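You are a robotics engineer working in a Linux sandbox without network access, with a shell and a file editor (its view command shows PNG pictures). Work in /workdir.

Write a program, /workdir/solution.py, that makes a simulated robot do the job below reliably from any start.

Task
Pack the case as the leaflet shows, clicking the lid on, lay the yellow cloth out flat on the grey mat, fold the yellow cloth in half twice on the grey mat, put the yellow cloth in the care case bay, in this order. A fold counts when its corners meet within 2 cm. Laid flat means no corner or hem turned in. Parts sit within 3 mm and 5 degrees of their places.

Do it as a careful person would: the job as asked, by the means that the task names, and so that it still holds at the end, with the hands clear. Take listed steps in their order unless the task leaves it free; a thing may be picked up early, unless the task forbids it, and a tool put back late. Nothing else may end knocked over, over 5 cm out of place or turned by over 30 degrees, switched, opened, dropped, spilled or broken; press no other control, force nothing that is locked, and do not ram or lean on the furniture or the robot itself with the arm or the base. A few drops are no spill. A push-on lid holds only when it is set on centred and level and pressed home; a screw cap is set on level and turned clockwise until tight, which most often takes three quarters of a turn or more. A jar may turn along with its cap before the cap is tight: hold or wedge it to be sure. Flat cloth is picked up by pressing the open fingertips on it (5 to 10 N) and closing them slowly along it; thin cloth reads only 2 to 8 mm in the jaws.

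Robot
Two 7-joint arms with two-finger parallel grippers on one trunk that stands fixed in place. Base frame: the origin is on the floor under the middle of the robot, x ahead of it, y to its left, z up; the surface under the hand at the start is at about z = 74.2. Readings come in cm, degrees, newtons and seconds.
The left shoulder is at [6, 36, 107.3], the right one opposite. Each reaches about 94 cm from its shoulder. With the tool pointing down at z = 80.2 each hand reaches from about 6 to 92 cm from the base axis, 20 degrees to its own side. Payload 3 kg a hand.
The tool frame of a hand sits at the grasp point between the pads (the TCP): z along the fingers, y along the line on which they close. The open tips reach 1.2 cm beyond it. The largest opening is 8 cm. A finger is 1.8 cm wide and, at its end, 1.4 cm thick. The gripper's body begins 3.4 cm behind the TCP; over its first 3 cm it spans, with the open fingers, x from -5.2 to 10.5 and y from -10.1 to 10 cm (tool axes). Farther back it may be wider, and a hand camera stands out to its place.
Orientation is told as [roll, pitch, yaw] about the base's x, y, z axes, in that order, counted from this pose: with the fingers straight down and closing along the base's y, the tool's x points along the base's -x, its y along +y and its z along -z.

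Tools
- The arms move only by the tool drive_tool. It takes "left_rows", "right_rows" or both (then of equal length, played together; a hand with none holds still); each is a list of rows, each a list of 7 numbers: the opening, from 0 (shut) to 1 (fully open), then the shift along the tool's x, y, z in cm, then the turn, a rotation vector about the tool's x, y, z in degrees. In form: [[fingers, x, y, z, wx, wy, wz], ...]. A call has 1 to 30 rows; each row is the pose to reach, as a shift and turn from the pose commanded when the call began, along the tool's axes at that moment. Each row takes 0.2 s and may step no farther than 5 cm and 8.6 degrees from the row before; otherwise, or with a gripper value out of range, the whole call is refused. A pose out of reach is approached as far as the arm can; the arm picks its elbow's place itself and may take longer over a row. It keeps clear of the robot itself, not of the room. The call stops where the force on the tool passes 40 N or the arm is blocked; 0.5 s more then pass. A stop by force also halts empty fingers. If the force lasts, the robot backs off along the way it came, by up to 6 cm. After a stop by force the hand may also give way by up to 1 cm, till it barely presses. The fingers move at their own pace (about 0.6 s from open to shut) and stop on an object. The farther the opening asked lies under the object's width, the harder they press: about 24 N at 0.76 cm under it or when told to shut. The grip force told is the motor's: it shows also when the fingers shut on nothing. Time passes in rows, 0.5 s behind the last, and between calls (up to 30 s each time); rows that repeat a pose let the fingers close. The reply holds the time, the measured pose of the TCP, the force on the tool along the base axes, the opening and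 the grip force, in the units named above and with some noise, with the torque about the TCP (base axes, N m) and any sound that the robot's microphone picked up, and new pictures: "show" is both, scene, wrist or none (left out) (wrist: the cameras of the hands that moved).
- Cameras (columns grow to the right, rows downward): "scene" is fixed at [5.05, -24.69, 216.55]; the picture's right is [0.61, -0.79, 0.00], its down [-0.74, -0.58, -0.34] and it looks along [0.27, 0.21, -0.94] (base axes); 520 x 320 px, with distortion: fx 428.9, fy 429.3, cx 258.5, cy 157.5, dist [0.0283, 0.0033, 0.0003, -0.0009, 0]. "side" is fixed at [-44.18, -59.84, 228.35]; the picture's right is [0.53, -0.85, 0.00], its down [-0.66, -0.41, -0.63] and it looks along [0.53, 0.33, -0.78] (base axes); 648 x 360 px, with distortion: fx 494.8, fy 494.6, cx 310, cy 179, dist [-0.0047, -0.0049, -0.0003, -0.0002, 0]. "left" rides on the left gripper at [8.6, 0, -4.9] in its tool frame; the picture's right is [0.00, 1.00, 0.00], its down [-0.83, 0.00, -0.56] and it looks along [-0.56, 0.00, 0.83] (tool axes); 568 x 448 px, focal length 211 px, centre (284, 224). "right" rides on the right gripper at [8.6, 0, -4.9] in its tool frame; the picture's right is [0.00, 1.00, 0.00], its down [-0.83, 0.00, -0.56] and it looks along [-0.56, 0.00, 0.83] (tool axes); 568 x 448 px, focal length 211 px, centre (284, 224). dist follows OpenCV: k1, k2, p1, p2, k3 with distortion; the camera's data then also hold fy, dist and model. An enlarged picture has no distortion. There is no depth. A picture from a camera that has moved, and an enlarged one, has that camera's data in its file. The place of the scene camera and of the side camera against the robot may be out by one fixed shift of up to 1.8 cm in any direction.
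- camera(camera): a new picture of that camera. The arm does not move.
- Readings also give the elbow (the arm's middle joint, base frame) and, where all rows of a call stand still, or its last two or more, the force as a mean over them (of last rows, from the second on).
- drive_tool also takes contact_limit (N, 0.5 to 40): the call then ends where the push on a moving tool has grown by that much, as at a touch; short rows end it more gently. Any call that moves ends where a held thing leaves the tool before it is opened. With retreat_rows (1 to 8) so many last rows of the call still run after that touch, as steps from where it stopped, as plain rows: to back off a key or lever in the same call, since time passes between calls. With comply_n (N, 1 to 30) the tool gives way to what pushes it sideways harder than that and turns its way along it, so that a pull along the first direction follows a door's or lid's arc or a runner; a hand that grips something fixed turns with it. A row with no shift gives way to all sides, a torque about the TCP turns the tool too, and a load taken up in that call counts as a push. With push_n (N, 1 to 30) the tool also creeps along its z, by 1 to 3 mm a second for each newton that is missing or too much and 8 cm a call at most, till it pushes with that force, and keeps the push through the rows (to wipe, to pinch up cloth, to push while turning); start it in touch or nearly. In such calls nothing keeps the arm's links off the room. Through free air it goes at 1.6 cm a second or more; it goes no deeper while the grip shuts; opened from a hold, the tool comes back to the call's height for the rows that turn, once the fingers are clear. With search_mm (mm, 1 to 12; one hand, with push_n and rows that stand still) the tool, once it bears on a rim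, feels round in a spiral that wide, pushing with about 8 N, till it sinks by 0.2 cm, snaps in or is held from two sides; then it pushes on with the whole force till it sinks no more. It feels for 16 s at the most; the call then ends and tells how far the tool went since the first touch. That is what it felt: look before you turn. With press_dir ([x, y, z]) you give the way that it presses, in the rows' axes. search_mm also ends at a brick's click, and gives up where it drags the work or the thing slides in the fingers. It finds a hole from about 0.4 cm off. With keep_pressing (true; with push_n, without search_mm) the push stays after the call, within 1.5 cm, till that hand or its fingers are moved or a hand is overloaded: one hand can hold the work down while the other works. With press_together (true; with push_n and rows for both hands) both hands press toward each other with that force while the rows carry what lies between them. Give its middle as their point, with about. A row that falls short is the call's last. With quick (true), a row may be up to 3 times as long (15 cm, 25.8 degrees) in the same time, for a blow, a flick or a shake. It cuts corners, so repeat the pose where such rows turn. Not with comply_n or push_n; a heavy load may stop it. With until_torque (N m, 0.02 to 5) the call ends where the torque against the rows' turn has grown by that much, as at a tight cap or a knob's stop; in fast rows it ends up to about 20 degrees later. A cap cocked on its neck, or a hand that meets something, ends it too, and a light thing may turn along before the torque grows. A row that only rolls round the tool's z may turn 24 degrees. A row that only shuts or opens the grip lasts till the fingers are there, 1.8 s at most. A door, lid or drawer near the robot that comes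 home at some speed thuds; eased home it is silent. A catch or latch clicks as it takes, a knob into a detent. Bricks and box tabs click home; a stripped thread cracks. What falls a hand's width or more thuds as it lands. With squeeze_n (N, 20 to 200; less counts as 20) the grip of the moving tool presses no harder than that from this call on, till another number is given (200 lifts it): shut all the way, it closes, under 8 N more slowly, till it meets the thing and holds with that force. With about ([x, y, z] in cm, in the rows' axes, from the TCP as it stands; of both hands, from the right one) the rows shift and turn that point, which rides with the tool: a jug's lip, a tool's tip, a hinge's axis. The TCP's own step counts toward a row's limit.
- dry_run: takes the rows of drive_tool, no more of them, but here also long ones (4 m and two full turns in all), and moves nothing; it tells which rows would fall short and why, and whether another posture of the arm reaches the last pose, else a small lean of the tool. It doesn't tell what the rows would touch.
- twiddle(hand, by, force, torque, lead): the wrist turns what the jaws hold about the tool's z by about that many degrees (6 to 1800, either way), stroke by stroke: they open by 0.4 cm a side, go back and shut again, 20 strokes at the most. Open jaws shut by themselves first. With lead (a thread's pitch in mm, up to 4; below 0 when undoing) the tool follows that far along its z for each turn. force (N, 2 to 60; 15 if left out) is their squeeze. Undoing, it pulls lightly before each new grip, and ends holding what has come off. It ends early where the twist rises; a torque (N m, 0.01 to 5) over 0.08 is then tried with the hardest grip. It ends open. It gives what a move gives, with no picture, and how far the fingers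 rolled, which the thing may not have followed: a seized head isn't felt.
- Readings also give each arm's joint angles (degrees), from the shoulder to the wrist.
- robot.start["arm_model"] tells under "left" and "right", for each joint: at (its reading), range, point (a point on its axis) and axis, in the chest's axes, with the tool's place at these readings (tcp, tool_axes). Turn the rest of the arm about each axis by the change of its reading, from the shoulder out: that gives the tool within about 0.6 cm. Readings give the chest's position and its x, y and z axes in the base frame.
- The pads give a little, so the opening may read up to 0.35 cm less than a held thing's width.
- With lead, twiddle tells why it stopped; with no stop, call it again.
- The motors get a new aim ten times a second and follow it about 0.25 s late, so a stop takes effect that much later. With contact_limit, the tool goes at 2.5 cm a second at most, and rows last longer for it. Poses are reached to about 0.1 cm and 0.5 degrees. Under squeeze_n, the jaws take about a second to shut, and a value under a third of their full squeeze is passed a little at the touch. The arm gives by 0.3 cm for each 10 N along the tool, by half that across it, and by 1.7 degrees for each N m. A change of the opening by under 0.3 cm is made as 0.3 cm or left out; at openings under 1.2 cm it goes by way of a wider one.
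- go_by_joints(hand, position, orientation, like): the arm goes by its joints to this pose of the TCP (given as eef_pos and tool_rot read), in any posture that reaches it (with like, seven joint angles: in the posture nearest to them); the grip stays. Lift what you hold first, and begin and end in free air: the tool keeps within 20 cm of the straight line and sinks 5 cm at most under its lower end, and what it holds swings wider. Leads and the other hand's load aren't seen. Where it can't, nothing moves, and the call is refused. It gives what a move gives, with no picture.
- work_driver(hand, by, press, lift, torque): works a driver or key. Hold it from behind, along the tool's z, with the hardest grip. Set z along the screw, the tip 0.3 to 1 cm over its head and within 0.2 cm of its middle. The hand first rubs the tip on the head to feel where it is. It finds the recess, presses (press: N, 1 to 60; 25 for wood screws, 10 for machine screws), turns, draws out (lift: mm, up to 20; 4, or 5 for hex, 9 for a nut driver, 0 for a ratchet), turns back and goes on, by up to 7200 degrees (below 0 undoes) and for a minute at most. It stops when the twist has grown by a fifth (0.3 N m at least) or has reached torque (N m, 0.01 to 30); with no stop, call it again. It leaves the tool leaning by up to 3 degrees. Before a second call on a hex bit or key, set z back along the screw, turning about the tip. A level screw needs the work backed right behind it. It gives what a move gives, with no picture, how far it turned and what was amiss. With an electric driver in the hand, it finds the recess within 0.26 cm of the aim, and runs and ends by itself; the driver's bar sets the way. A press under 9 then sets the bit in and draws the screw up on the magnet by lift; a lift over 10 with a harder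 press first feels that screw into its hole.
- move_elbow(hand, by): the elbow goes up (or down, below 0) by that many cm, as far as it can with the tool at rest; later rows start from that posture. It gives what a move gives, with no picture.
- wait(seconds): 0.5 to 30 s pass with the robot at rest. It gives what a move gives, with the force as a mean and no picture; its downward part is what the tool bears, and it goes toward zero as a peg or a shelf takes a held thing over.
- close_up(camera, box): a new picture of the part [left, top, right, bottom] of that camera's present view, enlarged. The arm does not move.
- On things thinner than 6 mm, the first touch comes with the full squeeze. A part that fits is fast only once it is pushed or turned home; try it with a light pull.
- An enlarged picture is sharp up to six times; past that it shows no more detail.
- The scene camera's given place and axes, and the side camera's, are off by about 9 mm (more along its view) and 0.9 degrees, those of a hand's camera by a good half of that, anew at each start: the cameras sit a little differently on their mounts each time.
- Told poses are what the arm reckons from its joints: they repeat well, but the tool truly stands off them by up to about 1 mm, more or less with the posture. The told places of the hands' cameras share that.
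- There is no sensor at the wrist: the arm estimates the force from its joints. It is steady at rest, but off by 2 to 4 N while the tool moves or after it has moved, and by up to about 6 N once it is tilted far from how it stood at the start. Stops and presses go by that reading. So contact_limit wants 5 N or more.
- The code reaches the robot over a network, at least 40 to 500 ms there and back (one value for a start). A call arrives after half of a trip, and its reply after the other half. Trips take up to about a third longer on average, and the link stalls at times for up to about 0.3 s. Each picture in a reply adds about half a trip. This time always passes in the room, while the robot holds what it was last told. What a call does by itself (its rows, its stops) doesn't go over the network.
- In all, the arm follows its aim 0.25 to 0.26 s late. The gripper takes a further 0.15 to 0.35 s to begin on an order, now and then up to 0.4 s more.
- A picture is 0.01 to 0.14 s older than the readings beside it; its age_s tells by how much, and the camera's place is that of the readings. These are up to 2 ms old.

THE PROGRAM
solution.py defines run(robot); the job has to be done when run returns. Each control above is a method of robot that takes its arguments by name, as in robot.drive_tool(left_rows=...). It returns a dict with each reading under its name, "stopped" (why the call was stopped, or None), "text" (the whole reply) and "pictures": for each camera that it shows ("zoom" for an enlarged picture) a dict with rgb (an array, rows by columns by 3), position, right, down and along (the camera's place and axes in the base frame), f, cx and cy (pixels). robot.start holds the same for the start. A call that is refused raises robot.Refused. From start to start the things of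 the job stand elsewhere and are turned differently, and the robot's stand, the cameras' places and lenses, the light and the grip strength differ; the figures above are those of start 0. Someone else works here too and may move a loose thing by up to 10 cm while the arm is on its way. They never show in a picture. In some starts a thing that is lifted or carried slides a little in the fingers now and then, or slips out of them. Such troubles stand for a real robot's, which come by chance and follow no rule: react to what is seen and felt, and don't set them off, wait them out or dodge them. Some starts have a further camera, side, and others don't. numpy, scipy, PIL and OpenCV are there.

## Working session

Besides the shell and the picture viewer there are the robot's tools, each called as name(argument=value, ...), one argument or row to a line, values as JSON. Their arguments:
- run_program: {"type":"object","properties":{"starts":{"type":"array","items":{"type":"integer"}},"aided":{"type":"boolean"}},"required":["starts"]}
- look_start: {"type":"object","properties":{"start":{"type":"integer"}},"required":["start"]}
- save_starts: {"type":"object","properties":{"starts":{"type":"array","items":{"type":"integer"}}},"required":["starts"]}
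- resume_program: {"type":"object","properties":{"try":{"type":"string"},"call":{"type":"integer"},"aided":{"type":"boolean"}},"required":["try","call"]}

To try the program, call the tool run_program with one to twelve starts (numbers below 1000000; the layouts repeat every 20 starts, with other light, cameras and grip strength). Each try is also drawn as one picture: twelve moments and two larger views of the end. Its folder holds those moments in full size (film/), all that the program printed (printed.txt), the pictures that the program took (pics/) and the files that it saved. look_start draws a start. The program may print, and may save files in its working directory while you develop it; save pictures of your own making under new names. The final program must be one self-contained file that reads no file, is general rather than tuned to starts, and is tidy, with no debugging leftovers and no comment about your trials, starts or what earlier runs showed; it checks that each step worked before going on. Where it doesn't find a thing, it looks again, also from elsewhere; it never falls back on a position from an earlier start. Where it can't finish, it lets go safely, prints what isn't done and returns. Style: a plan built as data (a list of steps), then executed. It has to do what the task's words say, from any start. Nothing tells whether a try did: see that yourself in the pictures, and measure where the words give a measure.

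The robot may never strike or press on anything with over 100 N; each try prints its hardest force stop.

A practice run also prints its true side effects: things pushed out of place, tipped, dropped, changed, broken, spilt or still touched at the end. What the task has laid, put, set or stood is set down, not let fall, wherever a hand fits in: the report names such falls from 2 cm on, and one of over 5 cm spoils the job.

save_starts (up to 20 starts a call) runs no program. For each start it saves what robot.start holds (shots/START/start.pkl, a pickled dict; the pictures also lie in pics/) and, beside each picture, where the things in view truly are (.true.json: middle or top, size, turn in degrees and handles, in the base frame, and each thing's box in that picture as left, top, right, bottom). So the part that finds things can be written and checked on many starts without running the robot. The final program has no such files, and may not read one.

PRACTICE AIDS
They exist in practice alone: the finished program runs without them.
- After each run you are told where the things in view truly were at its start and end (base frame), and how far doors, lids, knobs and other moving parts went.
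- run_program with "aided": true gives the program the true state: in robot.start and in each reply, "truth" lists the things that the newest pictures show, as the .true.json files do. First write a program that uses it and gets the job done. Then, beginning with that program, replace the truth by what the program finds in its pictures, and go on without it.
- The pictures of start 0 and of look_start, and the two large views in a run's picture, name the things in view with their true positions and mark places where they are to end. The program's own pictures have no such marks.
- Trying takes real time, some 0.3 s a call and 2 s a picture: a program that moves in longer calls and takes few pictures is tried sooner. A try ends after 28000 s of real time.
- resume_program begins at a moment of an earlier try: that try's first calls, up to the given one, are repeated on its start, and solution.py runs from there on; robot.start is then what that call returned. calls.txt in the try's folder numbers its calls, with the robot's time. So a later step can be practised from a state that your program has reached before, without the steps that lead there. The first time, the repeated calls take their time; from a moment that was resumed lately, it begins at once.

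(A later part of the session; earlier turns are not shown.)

```bash
cd /workdir && ls runs | tail -30; cat dev/lg.sh dev/sp.sh dev/sheet.py; cat runs/077_start9/log.txt | cut -c1-220; ls runs/077_start9
```

```text
066_start2
066_start3
066_start4
066_start5
066_start6
066_start7
066_start8
066_start9
067_start9
068_start9
069_start0
069_start11
069_start12
069_start13
069_start14
069_start15
069_start16
069_start17
069_start18
069_start19
069_start6
069_start7
070_start9
071_start9
072_start9
073_start9
074_start9
075_start9
076_start9
077_start9
#!/bin/bash
# compact log view: lg.sh run [grep-pattern] 
grep -v "look " /workdir/runs/$1/log.txt | grep -E "${2:-.}" | sed "s/array//g; s/'true', //; s/  */ /g; s/stopped in row//; s/; the comm[a-z ,']*//; s/Frame(origin=//; s/np.float64//g" | awk '{$2=""; print}' | cut -c1-${3:-150}
#!/bin/bash
# compact view of the spreading
for d in /workdir/runs/$1_start${2:-*}; do echo "== $(basename $d)"; sed -n '/PACKED/,/FLAT/p' $d/log.txt | grep -E 'length|apart|failed|hem|pinch \[|STOP|take|LOST|FLAT size|curl' | sed -E "s/array//g; s/  */ /g; s/np.float64//g; s/[][(),'{}]//g; s/left/L/g; s/right/R/g; s/pinch [LR] /=/; s/take ([LR]) (-?[0-9]+)\.[0-9]+ true/\1\2 c/; s/CLOTH LOST ([LR]).* ([0-9]+)\.[0-9]+$/lost\2/; s/lost7[56]//; s/STOP.*: the ([a-z]+).*/STOP\1/; s/FLAT.*/FLAT/; s/length/len/; s/step failed/FAIL/" | awk '{$1="";$2=""; printf "%s|",$0}' | sed 's/  */ /g; s/| |/|/g; s/| =/=/g; s/c /c/g'; echo; done
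import sys,cv2,numpy as np,glob
# sheet.py cols size run1 run2 ... : all shots of these runs in one picture
cols,S=int(sys.argv[1]),int(sys.argv[2]); T=[]
for r in sys.argv[3:]:
    for f in sorted(glob.glob('/workdir/runs/%s*/shots.png'%r)):
        im=cv2.imread(f)
        for i in range(im.shape[0]//320):
            for j in range(4):
                t=im[i*320:i*320+320,j*320:j*320+320]
                if t.max()>0:
                    t=cv2.resize(t,(S,S),interpolation=cv2.INTER_AREA); cv2.putText(t,f.split('/')[-2].replace('start',''),(3,S-5),0,0.45,(255,255,255),1); T.append(t)
T+=[np.zeros((S,S,3),np.uint8)]*(-len(T)%cols)
cv2.imwrite('/workdir/v/s.png',np.vstack([np.hstack(T[i:i+cols]) for i in range(0,len(T),cols)]))
 782.2    0 restored 066_start9 Frame(origin=array([51.12, -8.55]), yaw=0.0)
 783.4    2    look 1 right
 793.9   13 swept [[37.2,-21.6,0.1],[37.4,7.7,0.3],[66.9,7.7,0.1],[66.6,-21.8,0.3]] 1.0 0.7 {}
 795.5   17 pressed [[37.2,-21.6,0.1],[37.4,7.7,0.0],[66.9,7.7,0.1],[66.6,-21.8,0.3]] 1.0 0.7 {}
 797.8   24 bent [[37.0,-21.3,0.2],[38.2,6.8,0.0],[66.3,8.0,0.1],[66.3,-21.4,0.3]] 1.0 1.3 {}
 801.5   33 uncurled [[37.0,-21.3,0.1],[37.5,7.5,0.8],[66.3,8.0,0.1],[66.3,-21.4,0.3]] 1.0 1.3 {}
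 808.9   41    look 2 right
 819.6   56 press ('l', array([38.56, -6.69, -3.13,  0.  ]), array([ 0.06, -0.05,  0.15]), np.float64(4.2)) ('r', array([65.24, -6.79, -0.79,  0.  ]), array([ 0.08, -0.05,  0.13]), np.float64(4.2))
 827.2   81 pinch [('left', 0.2), ('right', 0.23)]
 827.2   81    pinched [[37.0,-19.3,0.1],[37.0,5.6,0.7],[66.5,5.8,0.1],[66.5,-19.3,0.3]] 0.91 2.6 {}
 832.8  100    hung [[36.2,4.4,4.0],[36.6,5.0,4.1],[65.5,4.1,4.3],[65.4,4.0,4.1]] 0.08 18.8 {01:0.7,23:0.2}
 832.8  100     [(0.23, array([-2.7,  0.4,  0.4])), (0.2, array([-1.2, -0.4, -1.6]))]
 839.0  125    laid [[36.1,1.5,0.1],[36.3,1.6,0.8],[65.6,1.6,0.1],[65.3,1.7,0.1]] 0.51 2.8 {01:0.7,23:0.3}
 848.8  144    look 3 right
 848.8  144 STRIP size [30.   14.99] area 440.18 sides [29.69 14.08 29.17 14.39] flaw [0.32 0.33 0.52 0.42] bend [0.15 0.29 0.69 0.2 ] [[36.3, -12.8], [66.0, -12.8], [65.5, 1.3], [36.4, 1.6]]
 848.8  144 STRIP [[36.1,1.5,0.1],[36.3,1.6,0.9],[65.6,1.6,0.1],[65.3,1.7,0.1]] 0.53 1.2 {01:0.8,23:0.3}
 857.3  158    look 4 left
 857.3  159       line 1.49 2.2
 857.3  159 hem [50.96  2.05] None
 862.5  173 press ('l', array([ 50.96,  -0.55, -90.  ,   0.  ]), array([-0.03, -0.04,  0.21]), np.float64(4.5))
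 864.9  182 slid [[36.1,1.5,0.1],[36.7,1.0,0.9],[65.3,1.2,0.3],[65.3,1.7,0.1]] 0.52 1.2 {01:1.1,23:0.5}
 866.9  186    look 5 left
 866.9  186       line 7.42 0.69
 866.9  186 hem [50.96  1.69] 0.69
 875.5  198    look 6 right
 875.5  198 back [ 51.11 -12.82] by hems [ 50.96 -13.21]
 879.5  202 untwist None [54.6, 17.3, -26.6, 134.5, 68.3, 34.4, -119.7]
 894.7  221 press ('l', array([ 50.96,   1.41, -90.  , -28.  ]), array([-0.  , -0.14,  0.11]), np.float64(3.9)) ('r', array([ 51.11, -12.47,  89.42, -15.  ]), array([0.03, 0.13, 0.1 ]), np.float64(4.3))
 903.0  252 pinch [('left', 0.43), ('right', 0.23)]
 903.0  252    pinched [[38.1,1.4,0.1],[38.3,0.6,0.9],[63.6,1.0,0.4],[63.5,1.5,0.1]] 0.45 3.2 {01:1.1,23:0.6}
 905.0  260 pulled [[38.1,1.4,0.1],[38.3,0.6,0.9],[63.6,0.9,0.4],[63.5,1.5,0.1]] 0.46 2.9 {01:1.1,23:0.7}
 905.0  260 [(array([-0.7, -2.1, -0.2]), 0.43), (array([-3.1,  1.9, -0.3]), 0.22)]
 907.0  266 pulled [[38.1,1.4,0.1],[38.3,0.6,0.9],[63.6,0.9,0.4],[63.5,1.5,0.1]] 0.46 2.8 {01:1.1,23:0.7}
 907.0  266 [(array([-0.5, -6. , -0.3]), 0.43), (array([-2.7,  5.5,  0.7]), 0.22)]
 908.4  272 tent [[39.4,1.6,0.1],[39.7,0.8,1.0],[61.8,1.4,0.4],[62.0,1.9,0.1]] 0.4 6.8 {01:1.2,23:0.6}
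 912.8  288    hung [[45.9,1.9,3.7],[45.0,0.7,4.3],[47.9,0.5,4.2],[47.2,1.5,3.9]] 0.1 18.8 {01:1.6,02:2.5,12:2.9,03:1.4,13:2.4,23:1.3}
 917.7  306 LAID arc3 [[51.4,1.9,0.2],[51.5,0.4,1.0],[53.0,0.9,0.1],[51.6,1.2,0.2]] 0.24 3.2 {01:1.7,02:1.9,12:1.8,03:0.7,13:1.1,23:1.4}
 917.7  306 [0.43, 0.23]
 930.5  324    look 7 right
 930.5  324 PACKET size [15.43 14.52] area 217.84 sides [14.52 13.24 14.61 14.15] flaw [0.4  1.01 0.27 0.39] bend [0.79 0.45 0.36 0.39] [[51.5, -12.5], [66.0, -11.8], [66.3, 1.4], [51.7, 1.6]]
 930.5  324 PACKET [[51.4,1.9,0.2],[51.6,0.5,1.1],[53.0,0.9,0.1],[51.6,1.2,0.1]] 0.26 2.3 {01:1.7,02:1.9,12:1.8,03:0.7,13:1.2,23:1.4}
calls.txt
film
film.png
log.txt
look001.pkl
look002.pkl
look003.pkl
look004.pkl
look005.pkl
look006.pkl
look007.pkl
pics
printed.txt
shots.png
solution.py
```

```bash
cd /workdir && dev/sp.sh 069 | cut -c1-900
```

```text
== 069_start0
 hem 3.23 8.06 0.3 0 0| L-90 c2 0.3=0.0| L-180 c2 0.2=0.2| len 32.39| R90 c0 5.6=0.09| apart 26.54| R90 c0 10.4| STOPheld=0.36| hem 1.35 3.53 0.56 0 0| L0 c0 0.1=0.23| len 25.11| L-90 c2 0.4=0.18| len 31.4| R90 c0 4.1=0.22| apart 21.89| R90 c1 0.1=0.18| hem 4.1 3.35 0.75 0 0| L-90 c0 0.4=0.0| CLOTH LOST L 38.89 -11.19 76.1| L180 c0 0.8=0.22| len 32.41| R90 c2 5.5| STOPheld=0.47| apart 20.5| FAIL| hem 3.55 4.84 0.37 0 0| L90 c2 11.1=0.32| L-90 c1 3.9=0.25| len 23.1|
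== 069_start11
 hem 4.09 7.76 0.26 0 0| L90 c3 0.2=0.23| len 29.12| R90 c1 5.7=0.21| apart 23.64| R90 c0 0.2=0.23| STOPheld| lost105| FAIL| hem 6.01 2.37 0.41 0 0| L-90 c3 3.1=0.21| len 24.01| L-90 c1 3.6=0.29| len 30.82| R90 c3 5.8=0.21| apart 21.18| R90 c0 0.2=0.0| R-180 c0 0.6=0.23| STOPheld| hem 9.36 9.91 0.29 0 0| L-90 c2 5.6=0.38| len 20.33| L-90 c1 0.3=0.27| len 26.36| L-90 c3 2.5=0.21| len 29.54| R90 c1 5.4| STOParm| STOParm| STOParm| STOParm| STOParm=0.0| lost85| R-180 c1 5.4| STOParm=0.17| apart 19.76| FAIL|
== 069_start12
 hem 4.93 3.08 0.3 0 0| L-90 c2 0.5=0.18| len 28.14| L-90 c0 2.2=0.21| len 28.66| L-90 c2 0.4=0.18| len 32.53| R90 c0 5.4=0.0| R-180 c0 5.5=0.44| apart 24.26| R90 c1 0.2=0.21| hem 2.13 2.44 0.96 0 0| hem 2.13 2.28 0.99 1 0| hem 0.92 1.31 1.0 2 0| curl 0.18 0.74 0.28 0.95| FLAT|
== 069_start13
 hem 3.66 2.96 0.29 0 0| L90 c3 3.1=0.2| len 26.67| L-90 c1 2.7=0.28| len 30.28| R90 c3 6.6| STOPheld=0.23| apart 23.83| R90 c2 0.2=0.0| R-180 c2 1.5=0.2| hem 3.98 1.83 0.77 0 0| L-90 c3 0.4=0.2| len 31.02| R90 c1 5.3=0.2| apart 24.54| R90 c0 0.2=0.0| CLOTH LOST R 54.65 1.36 76.2| R-180 c0 0.2=0.17| hem 1.37 3.75 0.95 0 0| hem 1.21 2.42 0.98 1 0| hem 0.89 2.01 0.99 2 0| hem 0.9 1.54 0.99 3 0| hem 0.75 1.34 1.0 4 0| hem 1.16 1.08 1.0 5 0| L-90 c3 0.3=0.2| R90 c0 1.5=0.17|
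== 069_start14
 hem 4.1 2.79 0.27 0 0| L-90 c2 0.3=0.0| L-180 c2 1.0=0.18| len 32.58| R90 c0 5.4=0.22| apart 21.84| R90 c1 0.5=0.22| hem 3.1 6.16 0.47 0 0| L-180 c1 0.2=0.18| len 31.68| R90 c1 3.7=0.22| apart 21.85| R90 c2 0.3=0.0| R-180 c2 0.7=0.22| hem 4.62 3.49 0.64 0 0| L-90 c1 0.1=0.18| len 34.5| R90 c3 5.6=0.22| apart 25.74| R90 c0 0.2=0.0| R-180 c0 0.1=0.18| hem 1.27 4.03 0.89 0 0| hem 0.58 3.16 0.92 1 0|
== 069_start15
 hem 4.87 4.13 0.21 0 0| L-90 c2 0.2=0.19| STOParm| STOParm| STOParm| len 32.96| R90 c1 5.7=0.23| apart 23.63| R90 c2 0.2=0.02| CLOTH LOST R 58.61 2.21 76.| R-180 c2 1.2=0.21| STOParm| STOParm| STOParm| STOParm| STOParm| STOParm| hem 3.79 2.29 0.84 0 0| hem 0.55 2.24 0.98 1 0| hem 0.25 1.01 1.0 2 0| curl 0.1 0.38 0.76 0.34| FLAT|
== 069_start16
 hem 2.49 3.55 0.23 0 0| L-90 c2 0.3=0.0| L-180 c2 2.3=0.21| len 24.18| L-90 c1 6.1| STOPheld=0.22| len 29.41| R90 c2 5.6| STOPheld=0.13| apart 23.46| R90 c3 0.3=0.19| hem 3.33 4.01 0.78 0 0| L-90 c2 0.4=0.0| L-180 c2 0.5=0.18| len 31.14| R90 c0 5.5=0.19| apart 21.48| R90 c3 0.4=0.18| hem 5.71 2.09 0.66 0 0| L-90 c0 0.3=0.0| CLOTH LOST L 49.74 -12.83 75.9| L-180 c0 0.2=0.19| len 30.69| R90 c2 5.3| STOParm| STOParm| STOParm=0.0| lost91| R-180 c2 5.3=0.22| apart 21.34| R90 c3 0.4=0.21|
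== 069_start17
 hem 3.61 7.55 0.31 0 0| L-90 c2 0.2=0.0| L-180 c2 0.5=0.19| len 31.47| R90 c0 5.6=0.26| apart 20.61| FAIL| hem 2.19 8.13 0.44 0 0| L-90 c1 0.3=0.19| len 32.67| R90 c3 5.8=0.22| apart 26.43| R90 c0 0.2=0.0| R-180 c0 0.1=0.22| hem 2.9 2.31 0.9 0 0| hem 2.72 3.21 0.93 1 0| hem 3.47 1.59 0.98 2 0| hem 3.19 0.91 0.99 3 0| hem 5.39 0.82 0.98 4 0| hem 5.12 0.71 0.99 5 0| L-90 c1 0.4=0.22| R90 c0 1.8=0.0| R-180 c0 1.9=0.22| hem 2.22 2.54 0.93 0 1| hem 2.42 2.69 0.96 1 1| hem 2.55 0.85 1.0 2 1| hem 2.39 0.88 0.99 3 1|
== 069_start18
 hem 3.12 3.04 0.3 0 0| L-90 c2 0.2=0.17| len 33.24| R90 c0 5.8=0.23| apart 23.86| R90 c3 0.4=0.21| hem 0.91 5.18 0.93 0 0| hem 0.35 2.54 0.99 1 0| hem 0.28 2.67 0.9 2 0| curl 0.12 0.8 0.42 0.34| FLAT|
== 069_start19
 hem 2.12 4.69 0.18 0 0| L-90 c0 6.1=0.31| len 24.75| L-90 c2 0.3=0.0| L0 c2 0.2=0.18| len 16.11| L-90 c0 0.9=0.11| len 33.76| R90 c2 5.2=0.0| R-180 c2 5.2=0.22| apart 26.52| R90 c1 0.1=0.2| hem 0.71 2.67 0.86 0 0| hem 0.52 1.07 0.99 1 0| curl 0.3 0.73 0.33 0.48| FLAT|
== 069_start6
 hem 4.13 8.3 0.29 0 0| L-90 c2 0.5=0.18| len 33.41| R90 c0 5.6=0.44| apart 24.76| R90 c1 0.4=0.23| hem 2.95 4.93 0.46 0 0| L-90 c2 0.4=0.18| len 33.1| R90 c0 5.2=0.0| R-180 c0 4.9=0.18| apart 22.66| R90 c1 5.0=0.21| hem 7.05 3.52 0.59 0 0| L-90 c0 0.3=0.0| L-180 c0 0.1=0.21| len 30.99| R90 c2 5.4=0.31| apart 20.63| FAIL| hem 3.46 1.74 0.48 0 0| L-90 c2 0.3=0.08| len 42.94| R90 c2 5.6=0.23| apart 43.12| R90 c0 0.1=0.21|
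== 069_start7
 hem 4.23 7.94 0.27 0 0| L-90 c2 0.2=0.0| L-180 c2 0.2=0.21| len 31.76| R90 c0 6.0=0.06| R-180 c0 5.8=0.21| apart 23.05| R90 c1 0.3=0.19| hem 6.71 4.98 0.66 0 0| L-90 c0 0.4=0.0| L-180 c0 0.7=0.22| len 33.16| R90 c2 5.4=0.0| R-180 c2 6.0=0.22| apart 22.84| R90 c3 0.2=0.21| hem 2.42 3.32 0.84 0 0| hem 0.74 2.72 0.87 1 0| hem 0.61 1.59 0.99 2 0| curl 0.44 0.8 0.15 0.52| FLAT|
```

```bash
cd /workdir && sed -n 130,165p src/s50_pack.py
```

```text
        for yaw in bench.lying[part] + np.arange(-720, 360, 180) if part in bench.lying else np.arange(-270.0, 270.0, 10.0):
            lean = abs(self.rig.lean(hand, xy, yaw))
            if abs(yaw - self.rig.easy_yaw(hand, xy)) > 135:
                continue
            gaps = self.clearances(part, xy, yaw, opening)
            blockers = [other for other, gap in gaps.items() if gap < 0.7]
            ahead, aside = np.abs(Frame(np.asarray(xy[:2]), yaw).local(soft)).T
            under_fingers = np.sum((ahead < 1.5) * np.interp(aside, [part.radius + 0.8, opening / 2 + 2.2], [0.6, 0]))
            under_body = np.sum((ahead < 8) & (aside < 9))
            cost = (10 * len(blockers) - min([2.5, *gaps.values()]) + under_fingers + 0.002 * under_body
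                    + abs(yaw) / 150 + (lean / 5) ** 2)
            choices.append((cost, yaw, blockers))
        return min(choices, key=lambda choice: choice[0])[1:]

    def free_spot(self, hold):
        """A place on the mat within reach of both the holding hand and the right one, clear of other things."""
        bench, rig, part = self.bench, self.rig, hold.part
        spots = bench.mat.world(*np.meshgrid(np.arange(-14, 14.1, 2), np.arange(-14, 14.1, 2))).reshape(-1, 2)
        merit = 2 * np.minimum(gaps_to(spots, bench.heap), 9) + 2 * np.minimum(gaps_to(spots, bench.case_walls()), 12)
        for hand in {hold.hand, "right"}:
            stretch = rig.stretch(hand, spots)
            merit -= 3 * np.abs(stretch - np.clip(stretch, NEAREST + 5, REACH - 3))
        for other, foot in bench.feet.items():
            if other is not part:
                distance = gaps_to(spots, [foot])
                merit += 3 * np.minimum(distance, 8) + (abs(other.height - part.height) > 2.4) * np.minimum(distance, 17)
        shared = spots[np.argmin(np.maximum(*(rig.stretch(hand, spots) for hand in HANDS)))]
        away = gaps_to(spots, [shared])
        merit += 0.8 * np.minimum(away, 17) if part.height > 5 and LID not in bench.packed else -0.05 * away
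        return spots[np.argmax(merit - 0.02 * gaps_to(spots, [bench.feet[part]]))]

    def carry_levels(self, hold, places):
        """For each place, the height of the TCP at which the part and the hand clear everything there."""
        bench, part = self.bench, hold.part
        things = [([foot], other.radius, foot[2] + other.height) for other, foot in bench.feet.items() if other is not part]
        things += [(bench.case_walls(), 0.5, bench.table + CASE_HEIGHT), (bench.heap, 0.5, bench.table + 6.5)]
```

```bash
cd /workdir && for s in 11 16 15; do echo == $s; grep -n -B3 -A3 -E "STOP.*arm" runs/069_start$s/log.txt | grep -v "look " | sed "s/array//g; s/  */ /g; s/np.float64//g" | cut -c1-260 | head -40; done
```

```text
== 11
216- 892.9 1836 trailing [47.38 -9.92] 116.35 0.36 true 1 0.3
217- 892.9 1836 length 29.54
218- 892.9 1836 take right 90.0 true 1 5.4
219: 894.8 1840 STOP right hand out of reach, approached as far as the arm can row 4 (row 4: the arm would meet the other arm; short by 1.2 cm and 4.0 degrees)
220- 894.8 1840 untwist right hand out of reach, approached as far as the arm can [0.0, 20.0, 33.0, 124.6, -14.5, 43.0, 22.4]
221: 904.1 1858 STOP right hand out of reach, approached as far as the arm can row 11 (row 11: the arm would meet the other arm; short by 1.1 cm and 0.0 degrees)
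222: 904.9 1859 STOP right hand out of reach, approached as far as the arm can row 1 (row 1: the arm would meet the other arm; short by 1.0 cm and 0.0 degrees)
223: 906.0 1862 STOP right hand out of reach, approached as far as the arm can row 2 (row 2: the arm would meet the other arm; short by 0.5 cm and 0.0 degrees)
224: 907.5 1865 STOP right hand out of reach, approached as far as the arm can row 1 (row 1: the arm would meet the robot's body; short by 0.0 cm and 0.0 degrees)
225- 907.5 1865 press ('r', ([51.32, -5.35, 18.65, 0. ]), ([ 0.22, -1.03, 12.81]), (-1.7))
226- 915.5 1878 pinch [('right', 0.0)]
227- 915.5 1878 pinched [[50.3,2.9,-0.1],[47.3,-10.2,1.7],[57.2,8.4,2.5],[49.0,20.2,4.9]] 0.53 4.9 {}
228- 915.5 1878 CLOTH LOST {'right'} [([51.55, -6.3 , 85.66])]
229- 917.0 1880 take right -180.0 true 1 5.4
230: 918.6 1883 STOP right hand out of reach, approached as far as the arm can row 2 (row 2: the arm would meet the other arm; short by 0.2 cm and 7.0 degrees)
231- 918.6 1883 untwist right hand out of reach, approached as far as the arm can [39.6, 16.2, -6.4, 128.6, 3.3, 35.4, 12.5]
232- 932.8 1915 press ('r', ([ 51. , -4.4 , 108.65, 0. ]), ([0.08, 0.06, 0.13]), (4.9))
233- 940.2 1933 pinch [('right', 0.17)]
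== 16
199- 881.1 1815 trailing [46.95 -2.38] 95.54 0.32 true 2 0.3
200- 881.1 1815 length 30.69
201- 881.1 1815 take right 90.0 true 2 5.3
202: 883.3 1823 STOP right hand out of reach, approached as far as the arm can row 4 (row 4: the arm would meet the other arm; short by 0.6 cm and 2.0 degrees)
203: 884.6 1828 STOP right hand out of reach, approached as far as the arm can row 3 (row 3: the arm would meet the other arm; short by 0.4 cm and 0.0 degrees)
204: 885.6 1830 STOP right hand out of reach, approached as far as the arm can row 1 (row 1: the arm would meet the robot's body; short by 0.0 cm and 0.0 degrees)
205- 885.6 1830 press ('r', ([50.33, 2.75, 24.88, 0. ]), ([ 0.53, -0.35, 17.02]), (-0.3))
206- 892.6 1849 pinch [('right', 0.0)]
207- 892.6 1849 pinched [[50.4,32.5,2.6],[56.1,8.0,0.3],[47.1,-2.6,0.9],[54.8,7.3,0.4]] 0.36 4.4 {13:1.5}
== 15
89- 321.8 425 press ('l', ([ 74.7 , 18.47, -84.7 , 0. ]), ([ 0.04, -0.08, 0.23]), (4.0))
90- 333.4 471 pinch [('left', 0.19)]
91- 333.4 471 pinched [[62.0,30.8,-0.1],[62.9,23.6,-0.1],[79.3,19.0,-0.1],[74.7,18.8,0.9]] 0.21 5.3 {23:4.7}
92: 341.1 494 STOP left hand out of reach, approached as far as the arm can row 19 (row 19: the arm would meet the other arm; short by 0.7 cm and 1.0 degrees)
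93: 342.1 496 STOP left hand out of reach, approached as far as the arm can row 2 (row 2: the arm would meet the other arm; short by 0.4 cm and 1.0 degrees)
94: 343.1 499 STOP left hand out of reach, approached as far as the arm can row 2 (row 2: the arm would meet the other arm; short by 0.4 cm and 1.0 degrees)
95- 344.2 501 hung [[45.0,-20.7,17.7],[50.6,-20.4,5.8],[52.4,-10.6,19.7],[50.0,-16.8,42.5]] 0.16 44.3 {}
96- 344.2 501 [(0.19, ([ 0.9, -1. , -0.3]))]
--
117- 426.3 742 pinched [[41.0,-4.9,0.1],[45.2,-17.5,0.2],[62.2,2.7,2.6],[40.5,14.5,1.5]] 0.53 3.4 {}
118- 433.6 768 hung [[35.9,1.0,3.2],[36.9,-21.6,7.1],[43.0,-22.3,31.2],[38.7,4.2,29.7]] 0.23 31.6 {}
119- 433.6 768 [(0.19, ([ 0.2, 14.7, -0.2])), (0.19, ([ 0.4, -15.9, 0.2]))]
120: 439.3 786 STOP stopped in row 17 (left hand): the arm was blocked (forearm on the other arm); the commanded pose is now the m None
121: 440.0 789 STOP stopped in row 1 (left hand): the arm was blocked (forearm on the other arm); the commanded pose is now the me None
122: 440.9 793 STOP stopped in row 2 (left hand): the arm was blocked (forearm on the other arm); the commanded pose is now the me None
123: 441.6 795 STOP stopped in row 1 (left hand): the arm was blocked (forearm on the other arm); the commanded pose is now the me None
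124: 442.7 800 STOP stopped in row 3 (left hand): the arm was blocked (arm near the other arm); the commanded pose is now the meas None
125: 443.6 803 STOP stopped in row 2 (left hand): the arm was blocked (arm near the other arm); the commanded pose is now the meas None
127- 456.7 821 spread [[39.7,3.7,0.1],[43.4,-21.4,2.1],[70.0,-22.1,0.1],[68.4,4.8,0.1]] 0.85 4.9 {}
128- 456.7 821 flat? 723.41 [27.24 26.42 29.1 25.05] [3.79 2.29 1.78 0.28] [2.12 1.87 1.75 0.62] 16.05
--
155- 579.1 1014 hung [[41.3,4.8,4.0],[41.3,3.2,4.1],[71.0,4.6,3.9],[70.5,5.5,4.5]] 0.07 18.8 {01:1.6,23:1.2}
156- 579.1 1014 [(0.21, ([ 1. , -0.1, 1.5])), (0.23, ([ 0. , -1.9, -0.2]))]
157- 585.4 1031 laid [[41.3,1.9,0.1],[41.3,1.7,0.1],[71.2,1.5,0.1],[70.9,1.6,0.1]] 0.5 2.8 {01:0.2,23:0.3}
158: 588.9 1036 STOP left hand out of reach, approached as far as the arm can row 1 (row 1: the arm would meet the other arm; short by 2.7 cm and 0.0 degrees)
159: 589.6 1036 STOP left hand out of reach, approached as far as the arm can row 1 (row 1: the arm would meet the other arm; short by 2.7 cm and 0.0 degrees)
160: 590.4 1037 STOP left hand out of reach, approached as far as the arm can row 1 (row 1: the arm would meet the other arm; short by 2.7 cm and 0.0 degrees)
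162- 592.6 1039 STRIP size [29.82 15. ] area 440.91 sides [29.49 14.13 29.52 14.28] flaw [0.23 0.14 0.43 0.25] bend [0.2 0.11 0.64 0.22] [[41.3, -12.7], [70.8, -12.9], [70.9, 1.2], [41.4, 1.5]]
163- 592.6 1039 STRIP [[41.3,1.8,0.2],[41.3,1.7,0.1],[71.2,1.5,0.1],[70.8,1.6,0.1]] 0.52 0.6 {01:0.1,23:0.4}
```

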